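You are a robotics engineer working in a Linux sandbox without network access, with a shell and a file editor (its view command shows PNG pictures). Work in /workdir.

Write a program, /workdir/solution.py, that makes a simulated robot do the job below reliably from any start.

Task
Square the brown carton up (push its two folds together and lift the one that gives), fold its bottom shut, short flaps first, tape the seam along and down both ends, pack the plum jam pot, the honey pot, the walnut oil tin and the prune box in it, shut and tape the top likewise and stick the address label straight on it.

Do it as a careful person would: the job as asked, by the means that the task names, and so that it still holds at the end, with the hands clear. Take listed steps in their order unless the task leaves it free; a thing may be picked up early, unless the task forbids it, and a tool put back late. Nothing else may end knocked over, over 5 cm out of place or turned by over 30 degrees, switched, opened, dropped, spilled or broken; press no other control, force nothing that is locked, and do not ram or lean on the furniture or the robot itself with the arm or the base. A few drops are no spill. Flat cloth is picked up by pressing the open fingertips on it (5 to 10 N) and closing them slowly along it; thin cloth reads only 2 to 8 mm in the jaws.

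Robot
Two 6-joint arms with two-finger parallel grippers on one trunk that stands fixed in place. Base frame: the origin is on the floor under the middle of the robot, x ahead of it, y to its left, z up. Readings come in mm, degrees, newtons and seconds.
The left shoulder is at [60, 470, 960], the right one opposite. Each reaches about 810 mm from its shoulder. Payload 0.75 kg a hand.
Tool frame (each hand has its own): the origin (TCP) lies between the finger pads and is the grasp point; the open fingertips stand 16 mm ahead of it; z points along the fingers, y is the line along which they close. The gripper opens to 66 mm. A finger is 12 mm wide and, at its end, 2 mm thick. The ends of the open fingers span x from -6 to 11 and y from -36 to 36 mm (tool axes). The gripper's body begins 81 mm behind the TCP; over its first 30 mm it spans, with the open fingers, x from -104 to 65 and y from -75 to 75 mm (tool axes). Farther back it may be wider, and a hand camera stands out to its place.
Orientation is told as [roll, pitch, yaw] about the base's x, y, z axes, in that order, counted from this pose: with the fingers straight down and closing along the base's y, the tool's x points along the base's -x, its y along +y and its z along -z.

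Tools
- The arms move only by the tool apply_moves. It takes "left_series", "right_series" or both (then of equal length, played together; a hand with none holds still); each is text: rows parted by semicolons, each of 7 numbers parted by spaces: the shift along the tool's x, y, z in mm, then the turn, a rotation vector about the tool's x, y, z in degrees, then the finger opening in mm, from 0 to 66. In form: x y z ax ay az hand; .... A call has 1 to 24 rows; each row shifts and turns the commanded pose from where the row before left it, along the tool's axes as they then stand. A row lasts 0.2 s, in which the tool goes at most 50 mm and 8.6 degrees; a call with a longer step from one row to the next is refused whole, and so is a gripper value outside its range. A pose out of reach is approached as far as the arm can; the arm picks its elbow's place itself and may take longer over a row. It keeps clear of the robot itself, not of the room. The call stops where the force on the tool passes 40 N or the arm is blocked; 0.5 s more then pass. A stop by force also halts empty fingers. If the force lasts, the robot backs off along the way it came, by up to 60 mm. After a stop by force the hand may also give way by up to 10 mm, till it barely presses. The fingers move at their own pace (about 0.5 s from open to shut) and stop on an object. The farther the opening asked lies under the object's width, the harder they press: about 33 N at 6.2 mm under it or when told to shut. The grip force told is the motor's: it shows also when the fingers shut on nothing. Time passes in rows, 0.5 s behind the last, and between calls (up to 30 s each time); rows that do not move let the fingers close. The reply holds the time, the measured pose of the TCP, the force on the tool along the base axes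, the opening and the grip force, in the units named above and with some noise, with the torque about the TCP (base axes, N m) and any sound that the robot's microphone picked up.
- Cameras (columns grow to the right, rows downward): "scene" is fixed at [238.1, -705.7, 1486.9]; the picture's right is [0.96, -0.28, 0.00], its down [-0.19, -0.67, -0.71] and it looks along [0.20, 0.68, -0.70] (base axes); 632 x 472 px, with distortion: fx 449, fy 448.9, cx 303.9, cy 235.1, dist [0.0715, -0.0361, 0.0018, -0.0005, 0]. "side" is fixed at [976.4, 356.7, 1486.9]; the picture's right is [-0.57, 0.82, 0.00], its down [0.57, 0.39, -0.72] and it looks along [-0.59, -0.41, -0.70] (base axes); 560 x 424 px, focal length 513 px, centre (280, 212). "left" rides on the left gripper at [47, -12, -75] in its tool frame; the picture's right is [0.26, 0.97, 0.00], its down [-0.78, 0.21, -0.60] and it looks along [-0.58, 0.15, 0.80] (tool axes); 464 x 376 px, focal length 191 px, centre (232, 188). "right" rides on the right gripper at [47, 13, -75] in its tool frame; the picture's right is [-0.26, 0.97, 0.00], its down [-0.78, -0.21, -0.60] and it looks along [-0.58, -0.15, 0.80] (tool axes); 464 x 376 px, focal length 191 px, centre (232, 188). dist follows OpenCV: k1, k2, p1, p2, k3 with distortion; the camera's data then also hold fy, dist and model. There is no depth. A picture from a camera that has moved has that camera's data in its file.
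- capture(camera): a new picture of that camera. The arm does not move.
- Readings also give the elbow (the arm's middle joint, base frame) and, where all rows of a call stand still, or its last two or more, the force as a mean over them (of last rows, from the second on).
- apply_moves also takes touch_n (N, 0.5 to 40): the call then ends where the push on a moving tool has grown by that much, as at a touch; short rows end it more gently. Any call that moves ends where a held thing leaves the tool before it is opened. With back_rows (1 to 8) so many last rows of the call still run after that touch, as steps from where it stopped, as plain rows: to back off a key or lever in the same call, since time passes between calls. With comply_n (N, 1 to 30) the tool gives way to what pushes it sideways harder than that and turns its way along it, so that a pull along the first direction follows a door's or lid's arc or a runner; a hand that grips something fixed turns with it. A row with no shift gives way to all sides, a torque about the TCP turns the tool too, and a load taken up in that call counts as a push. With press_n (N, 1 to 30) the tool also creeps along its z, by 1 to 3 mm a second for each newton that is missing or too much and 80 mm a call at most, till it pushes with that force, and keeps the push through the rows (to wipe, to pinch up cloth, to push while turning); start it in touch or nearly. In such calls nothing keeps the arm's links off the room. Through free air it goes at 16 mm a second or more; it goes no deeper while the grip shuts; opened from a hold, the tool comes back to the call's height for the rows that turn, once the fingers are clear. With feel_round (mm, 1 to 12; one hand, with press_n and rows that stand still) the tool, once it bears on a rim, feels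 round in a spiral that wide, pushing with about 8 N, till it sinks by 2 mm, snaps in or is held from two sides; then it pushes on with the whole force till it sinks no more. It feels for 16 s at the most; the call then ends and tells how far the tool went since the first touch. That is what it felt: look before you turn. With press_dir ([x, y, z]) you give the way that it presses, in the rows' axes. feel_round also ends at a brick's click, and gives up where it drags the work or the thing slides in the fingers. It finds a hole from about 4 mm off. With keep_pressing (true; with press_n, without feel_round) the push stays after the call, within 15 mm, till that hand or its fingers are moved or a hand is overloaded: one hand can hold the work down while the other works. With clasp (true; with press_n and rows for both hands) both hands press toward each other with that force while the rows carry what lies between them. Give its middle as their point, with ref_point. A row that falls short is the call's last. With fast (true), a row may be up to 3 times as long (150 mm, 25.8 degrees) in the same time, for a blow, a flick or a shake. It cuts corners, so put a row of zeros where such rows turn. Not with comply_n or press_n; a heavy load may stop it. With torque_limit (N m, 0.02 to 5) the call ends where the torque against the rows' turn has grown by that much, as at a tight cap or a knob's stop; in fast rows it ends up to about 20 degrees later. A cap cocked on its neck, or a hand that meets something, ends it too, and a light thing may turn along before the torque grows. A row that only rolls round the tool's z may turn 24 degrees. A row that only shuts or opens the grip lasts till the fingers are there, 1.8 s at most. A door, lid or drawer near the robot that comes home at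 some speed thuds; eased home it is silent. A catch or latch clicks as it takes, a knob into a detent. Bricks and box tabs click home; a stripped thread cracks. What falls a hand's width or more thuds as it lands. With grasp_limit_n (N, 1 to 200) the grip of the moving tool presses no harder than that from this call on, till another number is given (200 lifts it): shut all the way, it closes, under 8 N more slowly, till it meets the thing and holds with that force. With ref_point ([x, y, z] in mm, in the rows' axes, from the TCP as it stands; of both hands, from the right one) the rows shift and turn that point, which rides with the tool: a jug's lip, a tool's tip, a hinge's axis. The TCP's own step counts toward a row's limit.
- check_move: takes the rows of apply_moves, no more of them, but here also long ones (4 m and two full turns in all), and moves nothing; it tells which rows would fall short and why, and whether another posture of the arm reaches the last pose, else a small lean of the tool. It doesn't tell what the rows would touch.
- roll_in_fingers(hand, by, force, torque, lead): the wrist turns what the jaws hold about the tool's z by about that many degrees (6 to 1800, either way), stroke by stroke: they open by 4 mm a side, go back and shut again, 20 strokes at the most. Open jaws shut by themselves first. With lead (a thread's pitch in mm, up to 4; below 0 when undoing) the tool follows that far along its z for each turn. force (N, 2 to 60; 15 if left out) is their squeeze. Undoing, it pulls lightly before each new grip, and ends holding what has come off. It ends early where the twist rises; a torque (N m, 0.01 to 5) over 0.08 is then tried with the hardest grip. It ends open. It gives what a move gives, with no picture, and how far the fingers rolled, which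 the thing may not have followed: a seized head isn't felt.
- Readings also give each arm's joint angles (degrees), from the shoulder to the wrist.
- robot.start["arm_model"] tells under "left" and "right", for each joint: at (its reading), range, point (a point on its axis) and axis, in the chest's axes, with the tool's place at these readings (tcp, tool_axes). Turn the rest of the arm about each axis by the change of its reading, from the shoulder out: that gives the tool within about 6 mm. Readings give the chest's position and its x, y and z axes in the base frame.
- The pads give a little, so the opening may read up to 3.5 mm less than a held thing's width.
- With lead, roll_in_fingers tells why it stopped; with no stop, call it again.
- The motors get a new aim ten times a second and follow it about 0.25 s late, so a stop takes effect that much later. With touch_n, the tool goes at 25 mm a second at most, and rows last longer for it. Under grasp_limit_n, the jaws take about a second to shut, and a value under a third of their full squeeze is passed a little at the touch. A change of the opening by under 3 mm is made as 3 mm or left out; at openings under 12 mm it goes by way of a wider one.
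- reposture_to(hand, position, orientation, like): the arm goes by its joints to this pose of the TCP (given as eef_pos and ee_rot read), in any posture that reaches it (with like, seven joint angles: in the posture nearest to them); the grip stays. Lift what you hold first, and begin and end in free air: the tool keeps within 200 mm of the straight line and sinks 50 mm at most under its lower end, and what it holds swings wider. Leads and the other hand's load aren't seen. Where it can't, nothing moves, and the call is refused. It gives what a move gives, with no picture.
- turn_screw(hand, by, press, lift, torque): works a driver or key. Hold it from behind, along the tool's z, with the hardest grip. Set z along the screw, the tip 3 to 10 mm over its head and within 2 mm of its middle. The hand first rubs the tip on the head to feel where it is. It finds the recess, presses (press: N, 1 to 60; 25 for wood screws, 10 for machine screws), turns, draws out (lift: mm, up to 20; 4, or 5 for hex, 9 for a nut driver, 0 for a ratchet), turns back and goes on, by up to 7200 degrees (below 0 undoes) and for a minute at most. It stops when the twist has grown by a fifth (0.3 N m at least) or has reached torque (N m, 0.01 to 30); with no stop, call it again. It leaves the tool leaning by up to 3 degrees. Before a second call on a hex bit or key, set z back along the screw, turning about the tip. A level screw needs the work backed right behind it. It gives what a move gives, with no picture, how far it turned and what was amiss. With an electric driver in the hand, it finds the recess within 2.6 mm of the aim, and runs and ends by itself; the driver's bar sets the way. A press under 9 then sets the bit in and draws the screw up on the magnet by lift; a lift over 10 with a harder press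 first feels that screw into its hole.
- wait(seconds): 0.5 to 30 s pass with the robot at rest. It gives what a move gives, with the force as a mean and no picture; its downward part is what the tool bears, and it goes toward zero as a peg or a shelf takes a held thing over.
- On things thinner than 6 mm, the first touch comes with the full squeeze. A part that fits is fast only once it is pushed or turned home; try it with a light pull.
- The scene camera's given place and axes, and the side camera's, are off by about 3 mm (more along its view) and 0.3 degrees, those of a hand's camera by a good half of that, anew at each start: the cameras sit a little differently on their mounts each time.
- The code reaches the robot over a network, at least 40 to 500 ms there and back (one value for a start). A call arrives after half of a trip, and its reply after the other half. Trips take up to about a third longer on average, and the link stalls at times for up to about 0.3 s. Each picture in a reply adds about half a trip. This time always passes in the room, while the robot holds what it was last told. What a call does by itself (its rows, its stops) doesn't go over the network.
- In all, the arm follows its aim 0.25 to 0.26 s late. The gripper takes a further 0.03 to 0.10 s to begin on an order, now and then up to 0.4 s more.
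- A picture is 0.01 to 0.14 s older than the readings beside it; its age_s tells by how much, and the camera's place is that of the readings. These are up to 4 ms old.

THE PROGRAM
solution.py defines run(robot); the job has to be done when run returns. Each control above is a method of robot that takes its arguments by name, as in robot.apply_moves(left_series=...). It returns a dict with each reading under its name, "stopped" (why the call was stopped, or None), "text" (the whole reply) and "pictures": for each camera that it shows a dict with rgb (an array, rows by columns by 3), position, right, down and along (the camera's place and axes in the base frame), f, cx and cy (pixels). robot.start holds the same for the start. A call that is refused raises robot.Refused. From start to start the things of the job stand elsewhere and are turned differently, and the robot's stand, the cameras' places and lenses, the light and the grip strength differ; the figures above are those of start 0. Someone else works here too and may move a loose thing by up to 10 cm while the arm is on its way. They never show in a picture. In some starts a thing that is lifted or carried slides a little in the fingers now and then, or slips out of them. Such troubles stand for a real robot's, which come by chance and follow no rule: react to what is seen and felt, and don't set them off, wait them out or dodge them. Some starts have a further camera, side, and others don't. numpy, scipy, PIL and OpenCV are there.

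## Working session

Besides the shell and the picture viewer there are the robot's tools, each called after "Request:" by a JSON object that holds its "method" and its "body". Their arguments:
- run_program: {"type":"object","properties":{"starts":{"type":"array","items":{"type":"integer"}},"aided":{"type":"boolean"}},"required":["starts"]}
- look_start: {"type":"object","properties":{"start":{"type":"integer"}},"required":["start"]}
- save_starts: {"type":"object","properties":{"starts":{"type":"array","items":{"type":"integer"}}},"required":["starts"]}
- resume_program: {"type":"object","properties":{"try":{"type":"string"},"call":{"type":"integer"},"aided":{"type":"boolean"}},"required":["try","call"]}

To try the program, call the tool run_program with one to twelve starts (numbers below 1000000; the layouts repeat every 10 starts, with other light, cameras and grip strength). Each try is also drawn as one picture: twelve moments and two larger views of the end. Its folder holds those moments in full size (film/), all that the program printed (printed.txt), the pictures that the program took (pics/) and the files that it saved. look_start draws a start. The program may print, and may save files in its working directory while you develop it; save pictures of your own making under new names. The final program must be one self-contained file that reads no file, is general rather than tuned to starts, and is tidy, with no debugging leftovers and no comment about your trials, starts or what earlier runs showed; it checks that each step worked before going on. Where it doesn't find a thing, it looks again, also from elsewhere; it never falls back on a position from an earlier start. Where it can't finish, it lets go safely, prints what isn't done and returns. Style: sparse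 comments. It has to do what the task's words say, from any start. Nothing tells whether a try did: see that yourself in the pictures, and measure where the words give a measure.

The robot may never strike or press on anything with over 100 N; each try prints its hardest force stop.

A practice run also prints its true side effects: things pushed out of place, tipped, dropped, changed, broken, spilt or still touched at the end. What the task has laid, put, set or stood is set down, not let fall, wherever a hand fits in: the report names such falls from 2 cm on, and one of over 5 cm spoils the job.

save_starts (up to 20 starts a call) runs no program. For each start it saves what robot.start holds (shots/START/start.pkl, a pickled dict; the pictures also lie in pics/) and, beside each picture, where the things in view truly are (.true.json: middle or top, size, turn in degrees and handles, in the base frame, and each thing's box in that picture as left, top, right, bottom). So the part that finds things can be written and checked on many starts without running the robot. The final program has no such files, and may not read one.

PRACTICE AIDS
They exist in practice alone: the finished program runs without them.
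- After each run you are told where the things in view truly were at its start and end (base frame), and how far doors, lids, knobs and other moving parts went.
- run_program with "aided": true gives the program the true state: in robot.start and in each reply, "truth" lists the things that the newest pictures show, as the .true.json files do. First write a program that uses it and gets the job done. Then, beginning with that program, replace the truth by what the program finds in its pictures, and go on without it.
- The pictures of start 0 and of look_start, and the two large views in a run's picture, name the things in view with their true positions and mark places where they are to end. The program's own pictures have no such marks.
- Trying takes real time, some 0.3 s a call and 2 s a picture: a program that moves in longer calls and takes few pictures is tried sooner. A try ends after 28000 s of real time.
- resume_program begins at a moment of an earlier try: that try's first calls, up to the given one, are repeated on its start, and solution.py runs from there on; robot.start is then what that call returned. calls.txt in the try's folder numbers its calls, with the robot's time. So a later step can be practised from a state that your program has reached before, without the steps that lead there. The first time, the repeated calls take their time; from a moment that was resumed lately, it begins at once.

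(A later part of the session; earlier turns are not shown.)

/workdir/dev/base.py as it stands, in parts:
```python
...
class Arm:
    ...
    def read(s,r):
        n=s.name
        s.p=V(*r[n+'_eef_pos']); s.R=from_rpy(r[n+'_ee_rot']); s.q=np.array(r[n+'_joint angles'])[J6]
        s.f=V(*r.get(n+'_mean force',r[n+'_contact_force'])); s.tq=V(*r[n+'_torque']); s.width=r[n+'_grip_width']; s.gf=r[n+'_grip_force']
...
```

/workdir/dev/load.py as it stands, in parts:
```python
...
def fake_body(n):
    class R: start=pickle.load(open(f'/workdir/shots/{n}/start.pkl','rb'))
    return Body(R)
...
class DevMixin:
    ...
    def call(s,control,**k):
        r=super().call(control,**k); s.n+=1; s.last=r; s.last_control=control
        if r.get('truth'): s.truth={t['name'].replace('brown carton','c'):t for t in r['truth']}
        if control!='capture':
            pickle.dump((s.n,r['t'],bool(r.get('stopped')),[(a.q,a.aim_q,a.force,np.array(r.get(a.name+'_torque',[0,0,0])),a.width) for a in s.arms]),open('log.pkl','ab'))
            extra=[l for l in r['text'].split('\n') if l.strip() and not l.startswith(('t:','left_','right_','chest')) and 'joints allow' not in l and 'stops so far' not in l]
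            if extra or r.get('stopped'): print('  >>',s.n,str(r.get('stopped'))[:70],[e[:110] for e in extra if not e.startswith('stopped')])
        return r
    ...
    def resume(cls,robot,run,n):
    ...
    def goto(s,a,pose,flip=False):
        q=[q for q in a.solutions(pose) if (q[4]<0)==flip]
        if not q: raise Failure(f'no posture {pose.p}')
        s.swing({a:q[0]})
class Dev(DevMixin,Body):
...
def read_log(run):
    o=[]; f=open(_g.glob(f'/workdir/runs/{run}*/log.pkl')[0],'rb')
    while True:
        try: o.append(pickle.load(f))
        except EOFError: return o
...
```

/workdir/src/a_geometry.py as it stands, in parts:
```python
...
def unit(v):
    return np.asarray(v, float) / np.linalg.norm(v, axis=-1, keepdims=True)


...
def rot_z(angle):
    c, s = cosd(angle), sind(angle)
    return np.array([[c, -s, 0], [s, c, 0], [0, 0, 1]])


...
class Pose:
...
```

Request:
{"method": "resume_program", "body": {"try": "023_start3", "call": 105, "aided": true}}

```text
start 3: the program crashed; ended at 196 s after 22 calls; force stops 0; side effects: pk carton back bottom is still touched; pk carton front bottom is still touched; picture: runs/027_start3/film.png
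truly, at the start (base frame, mm): brown carton middle [473.0, 35.0, 742.0], turned -90.0 degrees; plum jam pot middle [407.0, 255.0, 771.0], turned -152.0 degrees; brown carton inside top [428.0, 35.0, 818.0], turned -90.0 degrees; honey pot middle [384.0, 364.0, 771.0], turned 133.0 degrees; walnut oil tin middle [505.0, 248.0, 770.0], turned 145.0 degrees; prune box middle [498.0, 345.0, 760.0], turned 54.0 degrees; address label middle [410.0, -340.0, 815.0], turned -90.0 degrees; brown carton back bottom flap middle [384.0, -115.0, 751.0], turned to 0.0 degrees (shut 90.0, open 0.0); brown carton left bottom flap middle [388.0, 70.0, 748.0], turned to 0.0 degrees (shut 90.0, open 0.0); brown carton right bottom flap middle [388.0, -150.0, 744.0], turned to -0.0 degrees (shut 90.0, open 0.0); brown carton front bottom flap middle [384.0, 35.0, 742.0], turned to 0.0 degrees (shut 90.0, open 0.0); brown carton left wall middle [473.0, 70.0, 748.0], turned to 2.0 degrees (shut 90.0, open 0.0); brown carton back wall middle [473.0, -115.0, 751.0], turned to 178.0 degrees (shut 90.0, open 0.0); brown carton right wall middle [473.0, -150.0, 744.0], turned to 2.0 degrees (shut 90.0, open 0.0); brown carton left top flap middle [558.0, 70.0, 748.0], turned to 0.0 degrees (shut 90.0, open 0.0); red tape gun middle [677.0, 211.0, 769.0], turned -90.0 degrees
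truly, at the end (base frame, mm): brown carton middle [457.0, 17.0, 743.0], turned -91.0 degrees; plum jam pot middle [407.0, 255.0, 771.0], turned -152.0 degrees; brown carton inside top [414.0, 17.0, 820.0], turned -91.0 degrees; honey pot middle [384.0, 364.0, 771.0], turned 133.0 degrees; walnut oil tin middle [505.0, 248.0, 770.0], turned 145.0 degrees; prune box middle [498.0, 345.0, 760.0], turned 54.0 degrees; address label middle [410.0, -340.0, 815.0], turned -90.0 degrees; brown carton back bottom flap middle [385.0, 28.0, 926.0], turned to -47.3 degrees (shut 90.0, open 0.0); brown carton front bottom flap middle [368.0, 18.0, 747.0], turned to 3.6 degrees (shut 90.0, open 0.0); brown carton right bottom flap middle [372.0, -88.0, 821.0], turned to 1.0 degrees (shut 90.0, open 0.0); brown carton back wall middle [460.0, 27.0, 896.0], turned to 86.0 degrees (shut 90.0, open 0.0); brown carton right wall middle [457.0, -90.0, 820.0], turned to 94.0 degrees (shut 90.0, open 0.0); brown carton back top flap middle [549.0, 26.0, 895.0], turned to -0.9 degrees (shut 90.0, open 0.0); brown carton left bottom flap middle [376.0, 136.0, 821.0], turned to -1.2 degrees (shut 90.0, open 0.0); brown carton left wall middle [461.0, 134.0, 819.0], turned to 94.0 degrees (shut 90.0, open 0.0); brown carton front top flap middle [546.0, 15.0, 742.0], turned to 1.3 degrees (shut 90.0, open 0.0)
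truly, parts that move: brown carton back bottom flap turns from 90 (shut) to 0 (open) degrees: 0 at the start, -50.7 to 0 on the way, -47.3 at the end; brown carton left bottom flap turns from 90 (shut) to 0 (open) degrees: 0 at the start, -1.2 to 0 on the way, -1.2 at the end; brown carton right bottom flap turns from 90 (shut) to 0 (open) degrees: -0 at the start, -0 to 1.1 on the way, 1 at the end; brown carton front bottom flap turns from 90 (shut) to 0 (open) degrees: 0 at the start, -0.3 to 4.5 on the way, 3.6 at the end; brown carton left wall turns from 90 (shut) to 0 (open) degrees: 2 at the start, 2 to 101.1 on the way, 94 at the end; brown carton back wall turns from 90 (shut) to 0 (open) degrees: 178 at the start, 78.9 to 178 on the way, 86 at the end; brown carton right wall turns from 90 (shut) to 0 (open) degrees: 2 at the start, 2 to 101.1 on the way, 94 at the end; brown carton left top flap turns from 90 (shut) to 0 (open) degrees: 0 at the start, 0 to 0 on the way, 0 at the end
shifted 118 ([467.0, -7.0, 744.0], -90.0, 1) bbf=-48 fbf=3 bw=122 rbf=1 rw=58 lbf=-1 lw=58 btf=-1 rtf=1
   r [384.  -28.2 933.1] e [-0.7 -1.8 -0.1] de [-0.4  0.6 -0.2] f [ -4.6 -11.2   1. ] w 2.4 q [ 66  30  80 -42  60  -3]
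t100 123 ([469.0, -11.0, 742.0], -90.0, 0) bbf=-50 fbf=-0 rbf=1 bw=79 rw=101 btf=-1 lbf=-1 lw=101 ftf=1
MARK t100 124
back 127 ([457.0, 17.0, 743.0], -91.0, 1) bbf=-47 fbf=4 rbf=1 bw=86 rw=94 btf=-1 lbf=-1 lw=94 ftf=1
Traceback (most recent call last):
  File "solution.py", line 28, in run
    b.press({L:0*Z}); b.move(L,[tip(pin+vec(0,0,10),RP),tip(pin+vec(-38,10,25),RP)],speed=8); snap('back'); b.move(L,[tip(pin+vec(-45,150,60),axes(heading(-30,-45),x=-Y)),tip(pin+vec(-50,280,180),axes(heading(-30,-50),x=-Y))]); snap('unpinned')
                                                                                                            ~~~~~~^^^^^^^^^^^^^^^^^^^^^^^^^^^^^^^^^^^^^^^^^^^^^^^^^^^^^^^^^^^^^^^^^^^^^^^^^^^^^^^^^^^^^^^^^^^^^^^^^^^^^^^^^^^^^^^^
  File "/workdir/src/b_arm.py", line 189, in move
    return self.follow({arm: route}, **options)
           ~~~~~~~~~~~^^^^^^^^^^^^^^^^^^^^^^^^^
  File "/workdir/src/b_arm.py", line 184, in follow
    raise Failure(f'the {arm.name} hand cannot reach {np.round(goal.p)}')
<run_path>.Failure: the left hand cannot reach [314. 226. 936.]
```

```bash
cd /workdir; ls runs/027_start3/film; python -c "
import cv2
i=cv2.imread('runs/027_start3/film.png'); print(i.shape); cv2.imwrite('tmp/a.png',i[600:])"
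```

```text
00_169s.png
01_169s.png
02_179s.png
03_179s.png
04_184s.png
05_184s.png
06_191s.png
07_191s.png
08_196s.png
09_196s.png
10_196s.png
11_196s.png
(1000, 1280, 3)
```

View /workdir/tmp/a.png

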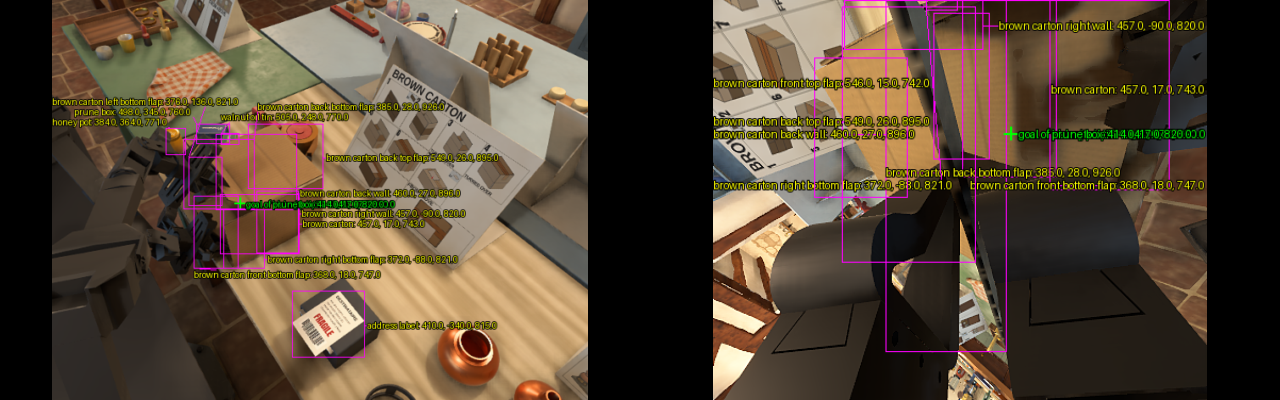

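```bash
cd /workdir; python - <<'E'
exec(open('/workdir/dev/load.py').read())
b=Dev.resume(None,'027_start3',124); L=b.left
for run in ('023','027'):
  for n,t,st,arms in read_log(run):
    q,aim,f,tq,w=arms[0]
    if run=='027' or 72<n<82: print(n,L.pose_at(q)@TIP,L.pose_at(aim)@TIP,(q-aim).round(2),f,w)
E
```

```text
73 [286.9  25.2 855.7] [283.6  25.3 854. ] [-0.3 -0.  -0.2 -0.3  0.1  0.6] [ 1.1 -1.7  2.3] 0.0
74 [308.    1.6 814.5] [313.6 -24.7 774. ] [ 0.3 -8.6  8.3 -0.2  1.2  0.1] [-0.9 10.   8.9] 0.0
75 [346.3 -37.7 745.9] [353.6 -34.7 750. ] [ 0.7  0.4 -0.2  0.5  0.   0.2] [-4.4 10.7  6.2] 0.0
76 [354.6 -35.4 745.5] [360.9 -31.9 754. ] [ 0.6  1.2 -0.9  0.6 -0.1  0.3] [ 0.7 -4.6 -0.3] 0.0
77 [354.3 -34.3 744.5] [359.8 -31.2 758.4] [ 0.5  1.9 -1.1  0.3 -0.2  0.2] [  2.9 -10.7  -5.9] 0.0
78 [353.5 -32.9 744.3] [359.  -31.7 763.8] [ 0.4  2.4 -1.   0.2 -0.5  0.2] [  5.  -11.2  -9.2] 0.0
79 [353.7 -33.  744.5] [359.  -31.7 757.8] [ 0.4  1.6 -0.8  0.5 -0.3  0.1] [ 2.1 -6.  -3.2] 0.0
80 [352.1 -31.7 742.4] [359.  -31.7 757.8] [ 0.4  1.6 -0.7  1.3 -0.4 -0.7] [ 1.3 -2.3 13.1] 0.0
106 [351.1 -32.5 742.5] [359.  -31.7 757.8] [ 0.5  1.6 -0.8  1.5 -0.4 -0.7] [ 1.2  1.1 12.9] 0.0
107 [351.  -32.4 742.3] [359.  -31.7 757.8] [ 0.5  1.6 -0.8  1.6 -0.4 -0.6] [ 0.4  0.7 12.2] 0.0
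108 [351.  -32.4 742.3] [359.  -31.7 757.8] [ 0.5  1.6 -0.8  1.6 -0.4 -0.6] [ 0.1  0.2 12.5] 0.0
109 [351.  -32.4 742.3] [359.  -31.7 757.8] [ 0.5  1.6 -0.8  1.6 -0.4 -0.6] [ 1.4  0.3 12.9] 0.0
110 [351.  -32.4 742.3] [359.  -31.7 757.8] [ 0.5  1.6 -0.8  1.6 -0.4 -0.6] [ 1.3  0.4 11.6] 0.0
111 [351.  -32.4 742.3] [359.  -31.7 757.8] [ 0.5  1.6 -0.8  1.6 -0.4 -0.6] [ 0.7  0.3 12.4] 0.0
112 [350.8 -33.7 742.6] [359.  -31.7 757.8] [ 0.6  1.7 -0.8  1.2 -0.4 -0.3] [-0.5  3.3 -1.2] 0.0
113 [351.5 -32.2 745.9] [359.  -31.7 771.8] [ 0.5  3.  -1.1  0.6 -0.6  0.4] [  4.8 -13.3 -12.9] 0.0
114 [364.2 -65.  749.1] [372. -62. 758.] [ 0.6  1.  -0.7  1.1 -0.1 -0.3] [-4.6 16.2  4.4] 0.0
115 [363.4 -65.8 749. ] [372. -62. 758.] [ 0.7  1.1 -0.9  1.2 -0.  -0.5] [-4.6 13.7  4. ] 0.0
116 [362.7 -66.8 749.5] [372. -62. 758.] [ 0.8  1.1 -1.   1.2 -0.  -0.5] [-4.5 13.5  4.5] 0.0
117 [362.7 -66.8 749.5] [372. -62. 758.] [ 0.8  1.1 -1.   1.2 -0.  -0.5] [-4.2 11.8  3.9] 0.0
119 [363.4 -69.5 742.3] [372. -62. 744.] [ 0.9  0.7 -1.6  1.3  0.5 -1.1] [-5.1 11.4  8.6] 0.0
120 [364.  -70.8 742.3] [372. -62. 744.] [ 0.9  0.8 -1.6  0.7  0.2 -0.2] [-0.9  1.2 19.1] 0.0
121 [364.  -70.8 742.3] [372. -62. 744.] [ 0.9  0.8 -1.6  0.7  0.2 -0.2] [-1.6  0.9 19.2] 0.0
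122 [364.  -70.8 742.3] [372. -62. 744.] [ 0.9  0.8 -1.6  0.7  0.2 -0.2] [-1.  -0.1 18.5] 0.0
124 [364.  -70.8 742.3] [372. -62. 744.] [ 0.9  0.8 -1.6  0.7  0.2 -0.2] [-1.1  0.7 18.9] 0.0
125 [364.  -70.8 742.1] [372. -62. 744.] [ 0.9  0.8 -1.5  0.5  0.1 -0.2] [ 0.2 -5.4  3.6] 0.0
126 [351.6 -41.1 748.1] [334. -52. 769.] [-2.1  2.7 -1.3  0.2 -0.5 -0.3] [ 12.2 -18.5 -13.6] 0.0
```

```bash
cd /workdir; cat > solution.py <<'E'
exec(open('/workdir/dev/load.py').read())
def run(robot):
    b=Dev(robot); L=b.left; R=b.right; rng=np.random.default_rng(1)
    def ok(a,q):
        C,r=a.shell(q,66); s=1 if a is L else -1
        return a.margin(q)>8 and q[4]>12 and (C[:-18,2].min()>880) and (C[:,1]*s-r).min()>20 and C[:-18,0].min()>230 and (C[:,0]-(C[:,2]-740)*0.4).max()<(640 if a is R else 720)
    def pick(a,far):
        while True:
            q=a.aim_q+rng.normal(size=6)*(vec(30,25,35,50,30,60) if far else vec(4,4,5,6,6,8))
            if all(ok(a,x) for x in np.linspace(a.aim_q,q,8)[1:]): return q
    b.goto(R,Pose((400,-250,1050),DOWN))
    for i in range(110): b.swing({a:pick(a,i%3==0) for a in b.arms}); 
    for i in range(10): b.swing({a:pick(a,i%3==0) for a in b.arms}); b.call('wait',seconds=1.5)
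E
timeout 100 python dev/dry.py 2>&1 | tail -4
```

```text
dry ok
```

Request:
{"method": "run_program", "body": {"starts": [3,14,7]}}

```text
start 3: the program ran to its end; ended at 262 s after 131 calls; force stops 0; side effects: none; picture: runs/028_start3/film.png
truly, at the start (base frame, mm): brown carton middle [473.0, 35.0, 742.0], turned -90.0 degrees; plum jam pot middle [407.0, 255.0, 771.0], turned -152.0 degrees; brown carton inside top [428.0, 35.0, 818.0], turned -90.0 degrees; honey pot middle [384.0, 364.0, 771.0], turned 133.0 degrees; walnut oil tin middle [505.0, 248.0, 770.0], turned 145.0 degrees; prune box middle [498.0, 345.0, 760.0], turned 54.0 degrees; address label middle [410.0, -340.0, 815.0], turned -90.0 degrees; brown carton back bottom flap middle [384.0, -115.0, 751.0], turned to 0.0 degrees (shut 90.0, open 0.0); brown carton left bottom flap middle [388.0, 70.0, 748.0], turned to 0.0 degrees (shut 90.0, open 0.0); brown carton right bottom flap middle [388.0, -150.0, 744.0], turned to -0.0 degrees (shut 90.0, open 0.0); brown carton front bottom flap middle [384.0, 35.0, 742.0], turned to 0.0 degrees (shut 90.0, open 0.0); brown carton left wall middle [473.0, 70.0, 748.0], turned to 2.0 degrees (shut 90.0, open 0.0); brown carton back wall middle [473.0, -115.0, 751.0], turned to 178.0 degrees (shut 90.0, open 0.0); brown carton right wall middle [473.0, -150.0, 744.0], turned to 2.0 degrees (shut 90.0, open 0.0); brown carton left top flap middle [558.0, 70.0, 748.0], turned to 0.0 degrees (shut 90.0, open 0.0); red tape gun middle [677.0, 211.0, 769.0], turned -90.0 degrees
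truly, at the end (base frame, mm): brown carton middle [473.0, 35.0, 742.0], turned -90.0 degrees; plum jam pot middle [407.0, 255.0, 771.0], turned -152.0 degrees; brown carton inside top [428.0, 35.0, 818.0], turned -90.0 degrees; honey pot middle [384.0, 364.0, 771.0], turned 133.0 degrees; walnut oil tin middle [505.0, 248.0, 770.0], turned 145.0 degrees; prune box middle [498.0, 345.0, 760.0], turned 54.0 degrees; address label middle [410.0, -340.0, 815.0], turned -90.0 degrees; label feeder middle [436.0, -340.0, 777.0], turned -90.0 degrees; brown carton right wall middle [473.0, -150.0, 744.0], turned to 2.0 degrees (shut 90.0, open 0.0); brown carton back wall middle [473.0, -115.0, 751.0], turned to 178.0 degrees (shut 90.0, open 0.0); brown carton right top flap middle [558.0, -150.0, 744.0], turned to -0.0 degrees (shut 90.0, open 0.0); brown carton right bottom flap middle [388.0, -150.0, 744.0], turned to -0.0 degrees (shut 90.0, open 0.0); brown carton back top flap middle [562.0, -115.0, 751.0], turned to 0.0 degrees (shut 90.0, open 0.0); brown carton back bottom flap middle [384.0, -115.0, 751.0], turned to 0.0 degrees (shut 90.0, open 0.0); wide iron stand middle [405.0, -525.0, 770.0], turned -90.0 degrees; copper boiler middle [605.0, -525.0, 778.0], turned -90.0 degrees
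truly, parts that move: brown carton back bottom flap turns from 90 (shut) to 0 (open) degrees: 0 at the start, 0 to 0 on the way, 0 at the end; brown carton left bottom flap turns from 90 (shut) to 0 (open) degrees: 0 at the start, 0 to 0 on the way, 0 at the end; brown carton right bottom flap turns from 90 (shut) to 0 (open) degrees: -0 at the start, -0 to -0 on the way, -0 at the end; brown carton front bottom flap turns from 90 (shut) to 0 (open) degrees: 0 at the start, 0 to 0 on the way, 0 at the end; brown carton left wall turns from 90 (shut) to 0 (open) degrees: 2 at the start, 2 to 2 on the way, 2 at the end; brown carton back wall turns from 90 (shut) to 0 (open) degrees: 178 at the start, 178 to 178 on the way, 178 at the end; brown carton right wall turns from 90 (shut) to 0 (open) degrees: 2 at the start, 2 to 2 on the way, 2 at the end; brown carton left top flap turns from 90 (shut) to 0 (open) degrees: 0 at the start, 0 to 0 on the way, 0 at the end

start 14: the program ran to its end; ended at 285 s after 132 calls; force stops 0; side effects: none; picture: runs/028_start14/film.png
truly, at the start (base frame, mm): plum jam pot middle [413.0, 262.0, 771.0], turned 138.0 degrees; brown carton inside top [428.0, 35.0, 818.0], turned -90.0 degrees; honey pot middle [371.0, 371.0, 771.0], turned 111.0 degrees; walnut oil tin middle [539.0, 235.0, 770.0], turned -114.0 degrees; prune box middle [555.0, 368.0, 760.0], turned -115.0 degrees; address label middle [410.0, -340.0, 815.0], turned -90.0 degrees; brown carton back bottom flap middle [384.0, -115.0, 751.0], turned to 0.0 degrees (shut 90.0, open 0.0); brown carton front bottom flap middle [384.0, 35.0, 742.0], turned to 0.0 degrees (shut 90.0, open 0.0); brown carton left bottom flap middle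 [388.0, 70.0, 748.0], turned to 0.0 degrees (shut 90.0, open 0.0); brown carton right bottom flap middle [388.0, -150.0, 744.0], turned to -0.0 degrees (shut 90.0, open 0.0); brown carton back wall middle [473.0, -115.0, 751.0], turned to 178.0 degrees (shut 90.0, open 0.0); brown carton left wall middle [473.0, 70.0, 748.0], turned to 2.0 degrees (shut 90.0, open 0.0); brown carton right wall middle [473.0, -150.0, 744.0], turned to 2.0 degrees (shut 90.0, open 0.0); brown carton back top flap middle [562.0, -115.0, 751.0], turned to 0.0 degrees (shut 90.0, open 0.0); brown carton front top flap middle [562.0, 35.0, 742.0], turned to 0.0 degrees (shut 90.0, open 0.0); brown carton left top flap middle [558.0, 70.0, 748.0], turned to 0.0 degrees (shut 90.0, open 0.0)
truly, at the end (base frame, mm): plum jam pot middle [413.0, 262.0, 771.0], turned 138.0 degrees; brown carton inside top [428.0, 35.0, 818.0], turned -90.0 degrees; honey pot middle [371.0, 371.0, 771.0], turned 111.0 degrees; walnut oil tin middle [539.0, 235.0, 770.0], turned -114.0 degrees; prune box middle [555.0, 368.0, 760.0], turned -115.0 degrees; address label middle [410.0, -340.0, 815.0], turned -90.0 degrees; slate still base middle [505.0, -852.0, 753.0], turned -90.0 degrees; leaflet middle [819.0, -850.0, 873.0], turned -90.0 degrees; onion dome middle [635.0, -655.0, 781.0], turned -90.0 degrees; lavender basket middle [470.0, -632.0, 769.0], turned -90.0 degrees; spirit burner middle [380.0, -635.0, 762.0], turned -90.0 degrees
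truly, parts that move: brown carton back bottom flap turns from 90 (shut) to 0 (open) degrees: 0 at the start, 0 to 0 on the way, 0 at the end; brown carton front bottom flap turns from 90 (shut) to 0 (open) degrees: 0 at the start, 0 to 0 on the way, 0 at the end; brown carton left bottom flap turns from 90 (shut) to 0 (open) degrees: 0 at the start, 0 to 0 on the way, 0 at the end; brown carton right bottom flap turns from 90 (shut) to 0 (open) degrees: -0 at the start, -0 to -0 on the way, -0 at the end; brown carton back wall turns from 90 (shut) to 0 (open) degrees: 178 at the start, 178 to 178 on the way, 178 at the end; brown carton left wall turns from 90 (shut) to 0 (open) degrees: 2 at the start, 2 to 2 on the way, 2 at the end; brown carton right wall turns from 90 (shut) to 0 (open) degrees: 2 at the start, 2 to 2 on the way, 2 at the end; brown carton back top flap turns from 90 (shut) to 0 (open) degrees: 0 at the start, 0 to 0 on the way, 0 at the end

start 7: the program ran to its end; ended at 253 s after 132 calls; force stops 0; side effects: none; picture: runs/028_start7/film.png
truly, at the start (base frame, mm): brown carton middle [475.0, -4.0, 742.0], turned -83.0 degrees; plum jam pot middle [358.0, 233.0, 771.0], turned -127.0 degrees; brown carton inside top [431.0, -9.0, 818.0], turned -83.0 degrees; honey pot middle [412.0, 340.0, 771.0], turned 138.0 degrees; walnut oil tin middle [478.0, 235.0, 770.0], turned -14.0 degrees; prune box middle [559.0, 338.0, 760.0], turned -125.0 degrees; address label middle [496.0, -357.0, 815.0], turned -87.0 degrees; brown carton back bottom flap middle [404.0, -163.0, 751.0], turned to 0.0 degrees (shut 90.0, open 0.0); brown carton front bottom flap middle [387.0, -15.0, 742.0], turned to 0.0 degrees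 (shut 90.0, open 0.0); brown carton left bottom flap middle [386.0, 21.0, 748.0], turned to 0.0 degrees (shut 90.0, open 0.0); brown carton right bottom flap middle [413.0, -198.0, 744.0], turned to -0.0 degrees (shut 90.0, open 0.0); brown carton back wall middle [493.0, -153.0, 751.0], turned to 178.0 degrees (shut 90.0, open 0.0); brown carton left wall middle [471.0, 31.0, 748.0], turned to 2.0 degrees (shut 90.0, open 0.0); brown carton right wall middle [497.0, -188.0, 744.0], turned to 2.0 degrees (shut 90.0, open 0.0); brown carton left top flap middle [555.0, 41.0, 748.0], turned to 0.0 degrees (shut 90.0, open 0.0); brown carton back top flap middle [581.0, -142.0, 751.0], turned to 0.0 degrees (shut 90.0, open 0.0)
truly, at the end (base frame, mm): brown carton middle [475.0, -4.0, 742.0], turned -83.0 degrees; plum jam pot middle [358.0, 233.0, 771.0], turned -127.0 degrees; brown carton inside top [431.0, -9.0, 818.0], turned -83.0 degrees; honey pot middle [412.0, 340.0, 771.0], turned 138.0 degrees; walnut oil tin middle [478.0, 235.0, 770.0], turned -14.0 degrees; prune box middle [559.0, 338.0, 760.0], turned -125.0 degrees; address label middle [496.0, -357.0, 815.0], turned -87.0 degrees; copper boiler middle [605.0, -525.0, 778.0], turned -90.0 degrees; onion dome middle [635.0, -655.0, 781.0], turned -90.0 degrees; label feeder middle [522.0, -356.0, 777.0], turned -87.0 degrees; lavender basket middle [470.0, -632.0, 769.0], turned -90.0 degrees; wide iron stand middle [405.0, -525.0, 770.0], turned -90.0 degrees; spirit burner middle [380.0, -635.0, 762.0], turned -90.0 degrees; leaflet middle [746.0, -193.0, 873.0], turned -91.0 degrees; brown carton right top flap middle [581.0, -178.0, 744.0], turned to -0.0 degrees (shut 90.0, open 0.0); slate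 still base middle [505.0, -852.0, 753.0], turned -90.0 degrees
truly, parts that move: brown carton back bottom flap turns from 90 (shut) to 0 (open) degrees: 0 at the start, 0 to 0 on the way, 0 at the end; brown carton front bottom flap turns from 90 (shut) to 0 (open) degrees: 0 at the start, 0 to 0 on the way, 0 at the end; brown carton left bottom flap turns from 90 (shut) to 0 (open) degrees: 0 at the start, 0 to 0 on the way, 0 at the end; brown carton right bottom flap turns from 90 (shut) to 0 (open) degrees: -0 at the start, -0 to -0 on the way, -0 at the end; brown carton back wall turns from 90 (shut) to 0 (open) degrees: 178 at the start, 178 to 178 on the way, 178 at the end; brown carton left wall turns from 90 (shut) to 0 (open) degrees: 2 at the start, 2 to 2 on the way, 2 at the end; brown carton right wall turns from 90 (shut) to 0 (open) degrees: 2 at the start, 2 to 2 on the way, 2 at the end; brown carton left top flap turns from 90 (shut) to 0 (open) degrees: 0 at the start, 0 to 0 on the way, 0 at the end
```

```bash
cd /workdir; cat > tmp/fr.py <<'E'
exec(open('/workdir/dev/load.py').read())
np.set_printoptions(precision=2)
def lever(a,q):
    e,w,T=a.links(q); s=a.shoulder; r=unit((w-s)*vec(1,1,0)); h=w+0.5*(T.p-w)
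    return (e-s)@r/300,(w-e)@r/300,(h-w)@r/100,np.cross(h-w,-Z)@unit(w-e)/100, np.cross(h-w,-Z)@(T.R@rot_z(-a.sign*q[5]))[:,1]/100
for st in (3,14,7):
  b=fake_body(st); lg=read_log(f'028_start{st}')
  for k,a in enumerate(b.arms):
    Q=np.array([r[3][k][0] for r in lg]); A=np.array([r[3][k][1] for r in lg]); E=(Q-A)[2:]; mv=np.diff(Q,axis=0)[1:]
    F=np.array([lever(a,q) for q in Q[2:]])
    out=[]
    for j in range(6):
        m=np.abs(mv[:,j])>0.5; s=np.sign(mv[m,j]); f=F[m]
        g=[np.zeros(len(s)),f[:,0]*0.55+f[:,1]*0.35+f[:,2]*0.1,f[:,1]*0.77+f[:,2]*0.23,f[:,3],f[:,4],np.zeros(len(s))][j]
        M=np.c_[np.ones(len(s)),g,-s,-s*np.abs(g)]; c=np.linalg.lstsq(M,E[m,j],rcond=None)[0]
        out.append(f'j{j} {c} r{(M@c-E[m,j]).std():.2f}/{E[m,j].std():.2f}')
    print(st,a.name); print('  '+'\n  '.join(out))
E
python tmp/fr.py
```

```text
3 left
  j0 [-0.14  0.   -0.02  0.  ] r0.37/0.37
  j1 [-0.62  2.53  0.19  0.83] r0.75/1.07
  j2 [-5.06  5.78 -2.12  3.02] r1.14/1.33
  j3 [ 0.53 -0.52  0.16  0.13] r0.50/0.60
  j4 [-0.2   0.15  0.25 -0.04] r0.56/0.62
  j5 [-0.52  0.    0.19  0.  ] r0.61/0.64
3 right
  j0 [-0.69  0.    0.09  0.  ] r0.50/0.51
  j1 [-0.62  1.67  0.26  0.78] r0.55/0.84
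  j2 [ 1.58 -0.65  0.85 -0.57] r0.86/0.95
  j3 [ 1.29 -0.42  0.67 -0.75] r1.27/1.33
  j4 [-0.1   0.15  0.11  0.04] r0.65/0.67
  j5 [-0.4   0.    0.27  0.  ] r1.32/1.35
14 left
  j0 [-0.17  0.    0.    0.  ] r0.29/0.29
  j1 [-0.5   1.87  0.16  0.88] r0.25/0.65
  j2 [-0.57  1.03 -0.04  0.56] r0.42/0.58
  j3 [ 0.58 -0.16  0.21  0.08] r0.50/0.56
  j4 [0.13 0.06 0.24 0.03] r0.24/0.35
  j5 [-0.18  0.    0.17  0.  ] r0.42/0.45
14 right
  j0 [-0.6   0.    0.07  0.  ] r0.68/0.68
  j1 [-0.57  1.9   0.35  0.33] r0.50/0.77
  j2 [ 0.3   0.02  1.57 -1.52] r0.86/0.95
  j3 [1.43 0.68 0.17 0.01] r0.61/0.73
  j4 [ 0.2  -0.16  0.23 -0.06] r0.37/0.43
  j5 [-0.15  0.    0.21  0.  ] r0.53/0.57
7 left
  j0 [-0.3   0.    0.03  0.  ] r0.38/0.38
  j1 [-0.77  2.18  0.45  0.43] r0.29/0.70
  j2 [-0.47  0.54  0.3   0.14] r0.55/0.69
  j3 [ 0.65 -0.44  0.26 -0.07] r0.49/0.61
  j4 [ 0.06  0.18  0.23 -0.02] r0.33/0.42
  j5 [0.   0.   0.12 0.  ] r0.34/0.37
7 right
  j0 [-0.44  0.    0.03  0.  ] r0.44/0.44
  j1 [-0.37  1.63  0.16  0.86] r0.35/0.76
  j2 [ 1.15 -0.53  1.2  -0.76] r0.50/0.79
  j3 [ 0.93  0.11  0.37 -0.08] r0.45/0.55
  j4 [0.38 0.08 0.23 0.1 ] r0.33/0.42
  j5 [-0.14  0.    0.21  0.  ] r0.50/0.54
```

```bash
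cd /workdir; cat >> tmp/fr.py <<'E'
b=fake_body(3); lg=read_log('028_start3')
for r in lg[0:6]+lg[40:44]+lg[80:84]+lg[-12:]: print(r[0],*[(x[0]-x[1]) for x in r[3]],r[3][1][0].round())
E
python tmp/fr.py | tail -26
```

```text
1 [ 0.   0.   0.1  0.  -0.1  0. ] [-0.41  0.64  0.23  0.6   0.23 -0.21] [32. 10. 81.  1. 91. 33.]
2 [-0.27 -0.34 -0.77  0.56 -0.26 -0.48] [-0.71  0.72  0.9   0.56  0.24 -0.16] [10.  6. 65. 30. 92. 15.]
3 [ 0.06  0.59 -0.51  0.11 -0.53 -0.74] [-1.47  0.97  0.57  1.69  0.36 -0.6 ] [-2. -2. 64. 29. 93. 16.]
4 [ 0.12  1.08 -0.74 -0.04  0.34 -0.07] [-1.28  0.75  0.56  1.32  0.24  0.15] [-2. -6. 63. 29. 93. 13.]
5 [-0.11 -0.24  0.13  0.73 -0.25 -0.17] [-0.65  0.25  0.19  0.42  0.6  -0.04] [-25.  12.  72.  73.  83. -76.]
6 [ 0.33  0.94 -0.04 -0.14  0.54  0.3 ] [-0.59  0.13  1.    0.83  0.13 -0.58] [-22.  15.  69.  74.  86. -73.]
41 [-0.08  1.52  0.72  0.4  -0.35 -0.31] [-0.55  1.87  0.82  1.66  0.39 -0.16] [-31.  24.  55. 109.  46.  76.]
42 [-0.04  1.67  0.3   1.05  0.34 -0.5 ] [-0.69  1.47  1.06  1.03  0.19 -0.44] [-37.  19.  59. 114.  50.  79.]
43 [-0.18  1.28  0.6   1.02 -0.45 -0.36] [-0.77 -0.16  2.26  2.15  0.85 -1.6 ] [-32.  22.  59. 110.  44.  95.]
44 [ 0.06 -0.06 -0.2   1.09  0.62 -0.54] [-0.3   0.74  0.06  0.05 -0.21  0.39] [ 28.  16.  73. 144.  86.  15.]
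81 [ 0.27  1.62 -0.29  0.53 -0.16 -0.72] [-0.04 -0.13  0.31  1.27  0.2  -0.9 ] [  6.  -8. 128.  26.  39. -96.]
82 [-0.13  0.03 -1.06 -0.   -0.31 -0.12] [-0.38  0.68  1.15  2.34 -0.16 -1.77] [ 14. -14. 122.  23.  33. -96.]
83 [-0.39  4.61 -7.21  0.65 -2.91 -2.4 ] [-1.24  0.79  1.8   6.52 -0.29 -5.03] [-27. -16.  98.  -4.  14. -88.]
84 [-0.18  3.85 -4.91  0.52 -2.67 -2.21] [-1.39  0.06  1.59  5.93 -0.32 -4.73] [-29. -15.  93.  -5.  15. -86.]
120 [-0.05  1.33 -0.96 -0.51  0.13  0.27] [-0.45  0.54  0.42  0.22 -1.24  0.57] [ 26.  -7. 113. -65.  38. -10.]
121 [-0.05  1.13 -0.76 -0.41  0.13  0.27] [-0.35  0.54  0.52  0.22 -0.84  0.57] [ 26.  -7. 113. -65.  39. -10.]
122 [-0.07  1.04 -0.86 -0.14  0.39  0.35] [-0.62 -0.12  0.08  1.1  -1.12  0.2 ] [ 29.  -7. 118. -68.  54. -16.]
123 [-0.07  0.94 -0.76 -0.14  0.39  0.35] [-0.52 -0.12  0.38  0.8  -0.92  0.2 ] [ 29.  -7. 119. -68.  54. -16.]
124 [-0.07  1.25  0.41  0.06  0.15  0.05] [-0.08 -0.57  0.47  0.52 -0.12 -0.53] [ 42.  41.  56. -40.  78.  -8.]
125 [-0.17  1.15  0.31  0.06  0.25  0.05] [ 0.02 -0.47  0.37  0.62 -0.12 -0.53] [ 42.  41.  56. -40.  78.  -8.]
126 [-0.16  0.99 -0.26  0.54  0.72 -0.12] [-0.19 -0.18  0.12  0.73 -0.44 -0.5 ] [ 33.  41.  58. -35.  81.   8.]
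127 [-0.16  0.89 -0.16  0.44  0.62 -0.12] [-0.19 -0.18  0.22  0.83 -0.44 -0.3 ] [ 33.  41.  59. -35.  81.   8.]
128 [-0.48 -0.16 -0.6   0.15  0.75  0.03] [ 0.1   0.1   0.11  1.19  0.45 -0.22] [ 32.  41.  52. -37.  74.   3.]
129 [-0.38 -0.06 -0.5   0.05  0.75  0.13] [ 0.1   0.1   0.11  0.99  0.05 -0.22] [ 32.  41.  52. -37.  74.   3.]
130 [-0.59  0.74  0.39  0.82 -0.33 -0.39] [-0.24  0.96 -0.06  0.5  -0.28 -0.14] [ 32.  15.  73.  -6.  79. -92.]
131 [-0.49  0.64  0.29  0.52 -0.23 -0.49] [-0.24  0.86  0.04  0.5  -0.28 -0.14] [ 32.  15.  74.  -6.  79. -92.]
```

```bash
cd /workdir; cat > tmp/fr.py <<'E'
exec(open('/workdir/dev/load.py').read())
np.set_printoptions(precision=2)
def lever(a,q):
    e,w,T=a.links(q); s=a.shoulder; r=unit((w-s)*vec(1,1,0)); h=w+0.5*(T.p-w)
    return (e-s)@r/300,(w-e)@r/300,(h-w)@r/100,np.cross(h-w,-Z)@unit(w-e)/100*a.sign, np.cross(h-w,-Z)@(T.R@rot_z(-a.sign*q[5]))[:,1]/100
D={}
for st in (3,14,7):
  b=fake_body(st); lg=read_log(f'028_start{st}')
  for k,a in enumerate(b.arms):
    Q=np.array([r[3][k][0] for r in lg]); A=np.array([r[3][k][1] for r in lg]); E=(Q-A)[2:]; mv=np.diff(Q,axis=0)[1:]
    F=np.array([lever(a,q) for q in Q[2:]]); D[st,k]=(Q[2:],E,mv,F)
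for j in range(6):
  print('joint',j)
  for key,(Q,E,mv,F) in D.items():
        m=(np.abs(mv[:,j])>0.5)&(np.abs(mv).max(1)<25); s=np.sign(mv[m,j]); f=F[m]
        g=[np.zeros(len(s)),f[:,0]*0.55+f[:,1]*0.35+f[:,2]*0.1,f[:,1]*0.77+f[:,2]*0.23,f[:,3],f[:,4],np.zeros(len(s))][j]
        M=np.c_[np.ones(len(s)),g,Q[m,j]/100*(j!=1),-s,-s*np.abs(g)]; y=E[m,j]
        c=least_squares(lambda c:np.r_[M@c-y,c*0.1],np.zeros(5),loss='cauchy',f_scale=0.2).x
        print('  ',key,c,'mad %.2f'%np.median(np.abs(M@c-y)),'p90 %.2f'%np.percentile(np.abs(M@c-y),90),'g',g.min().round(1),g.max().round(1))
E
python tmp/fr.py
```

```text
joint 0
   (3, 0) [-0.04 -0.    0.03  0.04  0.  ] mad 0.15 p90 0.66 g 0.0 0.0
   (3, 1) [-0.53  0.    0.71  0.02  0.  ] mad 0.23 p90 0.84 g 0.0 0.0
   (14, 0) [-0.09 -0.    0.41  0.03  0.  ] mad 0.14 p90 0.41 g 0.0 0.0
   (14, 1) [-0.3   0.    0.02  0.01  0.  ] mad 0.33 p90 1.17 g 0.0 0.0
   (7, 0) [-0.36  0.    0.81  0.    0.  ] mad 0.19 p90 0.70 g 0.0 0.0
   (7, 1) [-0.21  0.    0.08  0.11  0.  ] mad 0.21 p90 0.93 g 0.0 0.0
joint 1
   (3, 0) [-0.53  1.95  0.    0.29  0.9 ] mad 0.19 p90 1.05 g 0.3 0.9
   (3, 1) [-0.26  1.3  -0.    0.1   1.03] mad 0.32 p90 0.92 g 0.3 0.9
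   (14, 0) [-0.26  1.35  0.    0.24  0.66] mad 0.17 p90 0.42 g 0.3 0.8
   (14, 1) [-0.88  2.42  0.   -0.06  1.21] mad 0.32 p90 0.89 g 0.3 0.9
   (7, 0) [-0.63  1.98 -0.    0.42  0.41] mad 0.15 p90 0.41 g 0.3 0.9
   (7, 1) [-0.2   1.27  0.   -0.2   1.54] mad 0.25 p90 0.53 g 0.3 0.9
joint 2
   (3, 0) [-3.94  2.72  2.08  1.58 -1.47] mad 0.30 p90 1.10 g 0.5 0.9
   (3, 1) [ 0.76  1.16 -0.89 -1.08  1.62] mad 0.22 p90 0.83 g 0.5 1.0
   (14, 0) [-0.51  0.59  0.33  0.29  0.14] mad 0.23 p90 0.73 g 0.6 1.0
   (14, 1) [-0.36  0.69  0.11  0.77 -0.17] mad 0.44 p90 1.54 g 0.6 1.0
   (7, 0) [-0.41  0.5   0.13  0.57 -0.16] mad 0.31 p90 1.00 g 0.5 1.0
   (7, 1) [ 0.33  0.41  0.03  1.1  -0.71] mad 0.25 p90 0.69 g 0.5 1.0
joint 3
   (3, 0) [0.41 0.69 0.05 0.13 0.17] mad 0.23 p90 0.83 g -1.0 1.0
   (3, 1) [ 1.06  0.76  0.96  0.8  -0.7 ] mad 0.34 p90 1.87 g -1.0 1.0
   (14, 0) [ 0.54 -0.02 -0.06  0.19  0.15] mad 0.28 p90 0.76 g -1.0 0.9
   (14, 1) [ 1.25  0.52 -0.11  0.11  0.14] mad 0.22 p90 1.10 g -1.0 0.9
   (7, 0) [ 0.71  0.41 -0.15  0.31 -0.19] mad 0.28 p90 0.85 g -0.8 1.0
   (7, 1) [ 1.19  0.23 -0.18  0.12  0.27] mad 0.23 p90 0.72 g -0.9 -0.2
joint 4
   (3, 0) [-0.39  0.44  0.32  0.23  0.01] mad 0.25 p90 0.65 g -0.8 1.0
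   (3, 1) [-1.03  0.49  1.5   0.41 -0.39] mad 0.48 p90 1.20 g -1.0 1.0
   (14, 0) [ 0.27  0.08 -0.15  0.25  0.04] mad 0.16 p90 0.45 g -0.9 0.9
   (14, 1) [ 0.71 -0.3  -0.6   0.28 -0.15] mad 0.22 p90 0.48 g -0.8 0.9
   (7, 0) [-0.2   0.2   0.26  0.19  0.11] mad 0.18 p90 0.66 g -0.7 1.0
   (7, 1) [ 0.41  0.16 -0.11  0.2   0.14] mad 0.18 p90 0.56 g -0.9 0.7
joint 5
   (3, 0) [-0.4  -0.    0.09  0.17  0.  ] mad 0.24 p90 0.76 g 0.0 0.0
   (3, 1) [-0.11  0.   -0.5   0.22  0.  ] mad 0.49 p90 2.26 g 0.0 0.0
   (14, 0) [-0.15 -0.   -0.    0.1   0.  ] mad 0.18 p90 0.67 g 0.0 0.0
   (14, 1) [-0.15  0.   -0.12  0.26  0.  ] mad 0.35 p90 0.91 g 0.0 0.0
   (7, 0) [0.   0.   0.01 0.09 0.  ] mad 0.22 p90 0.54 g 0.0 0.0
   (7, 1) [-0.09  0.   -0.2   0.28  0.  ] mad 0.25 p90 0.85 g 0.0 0.0
```

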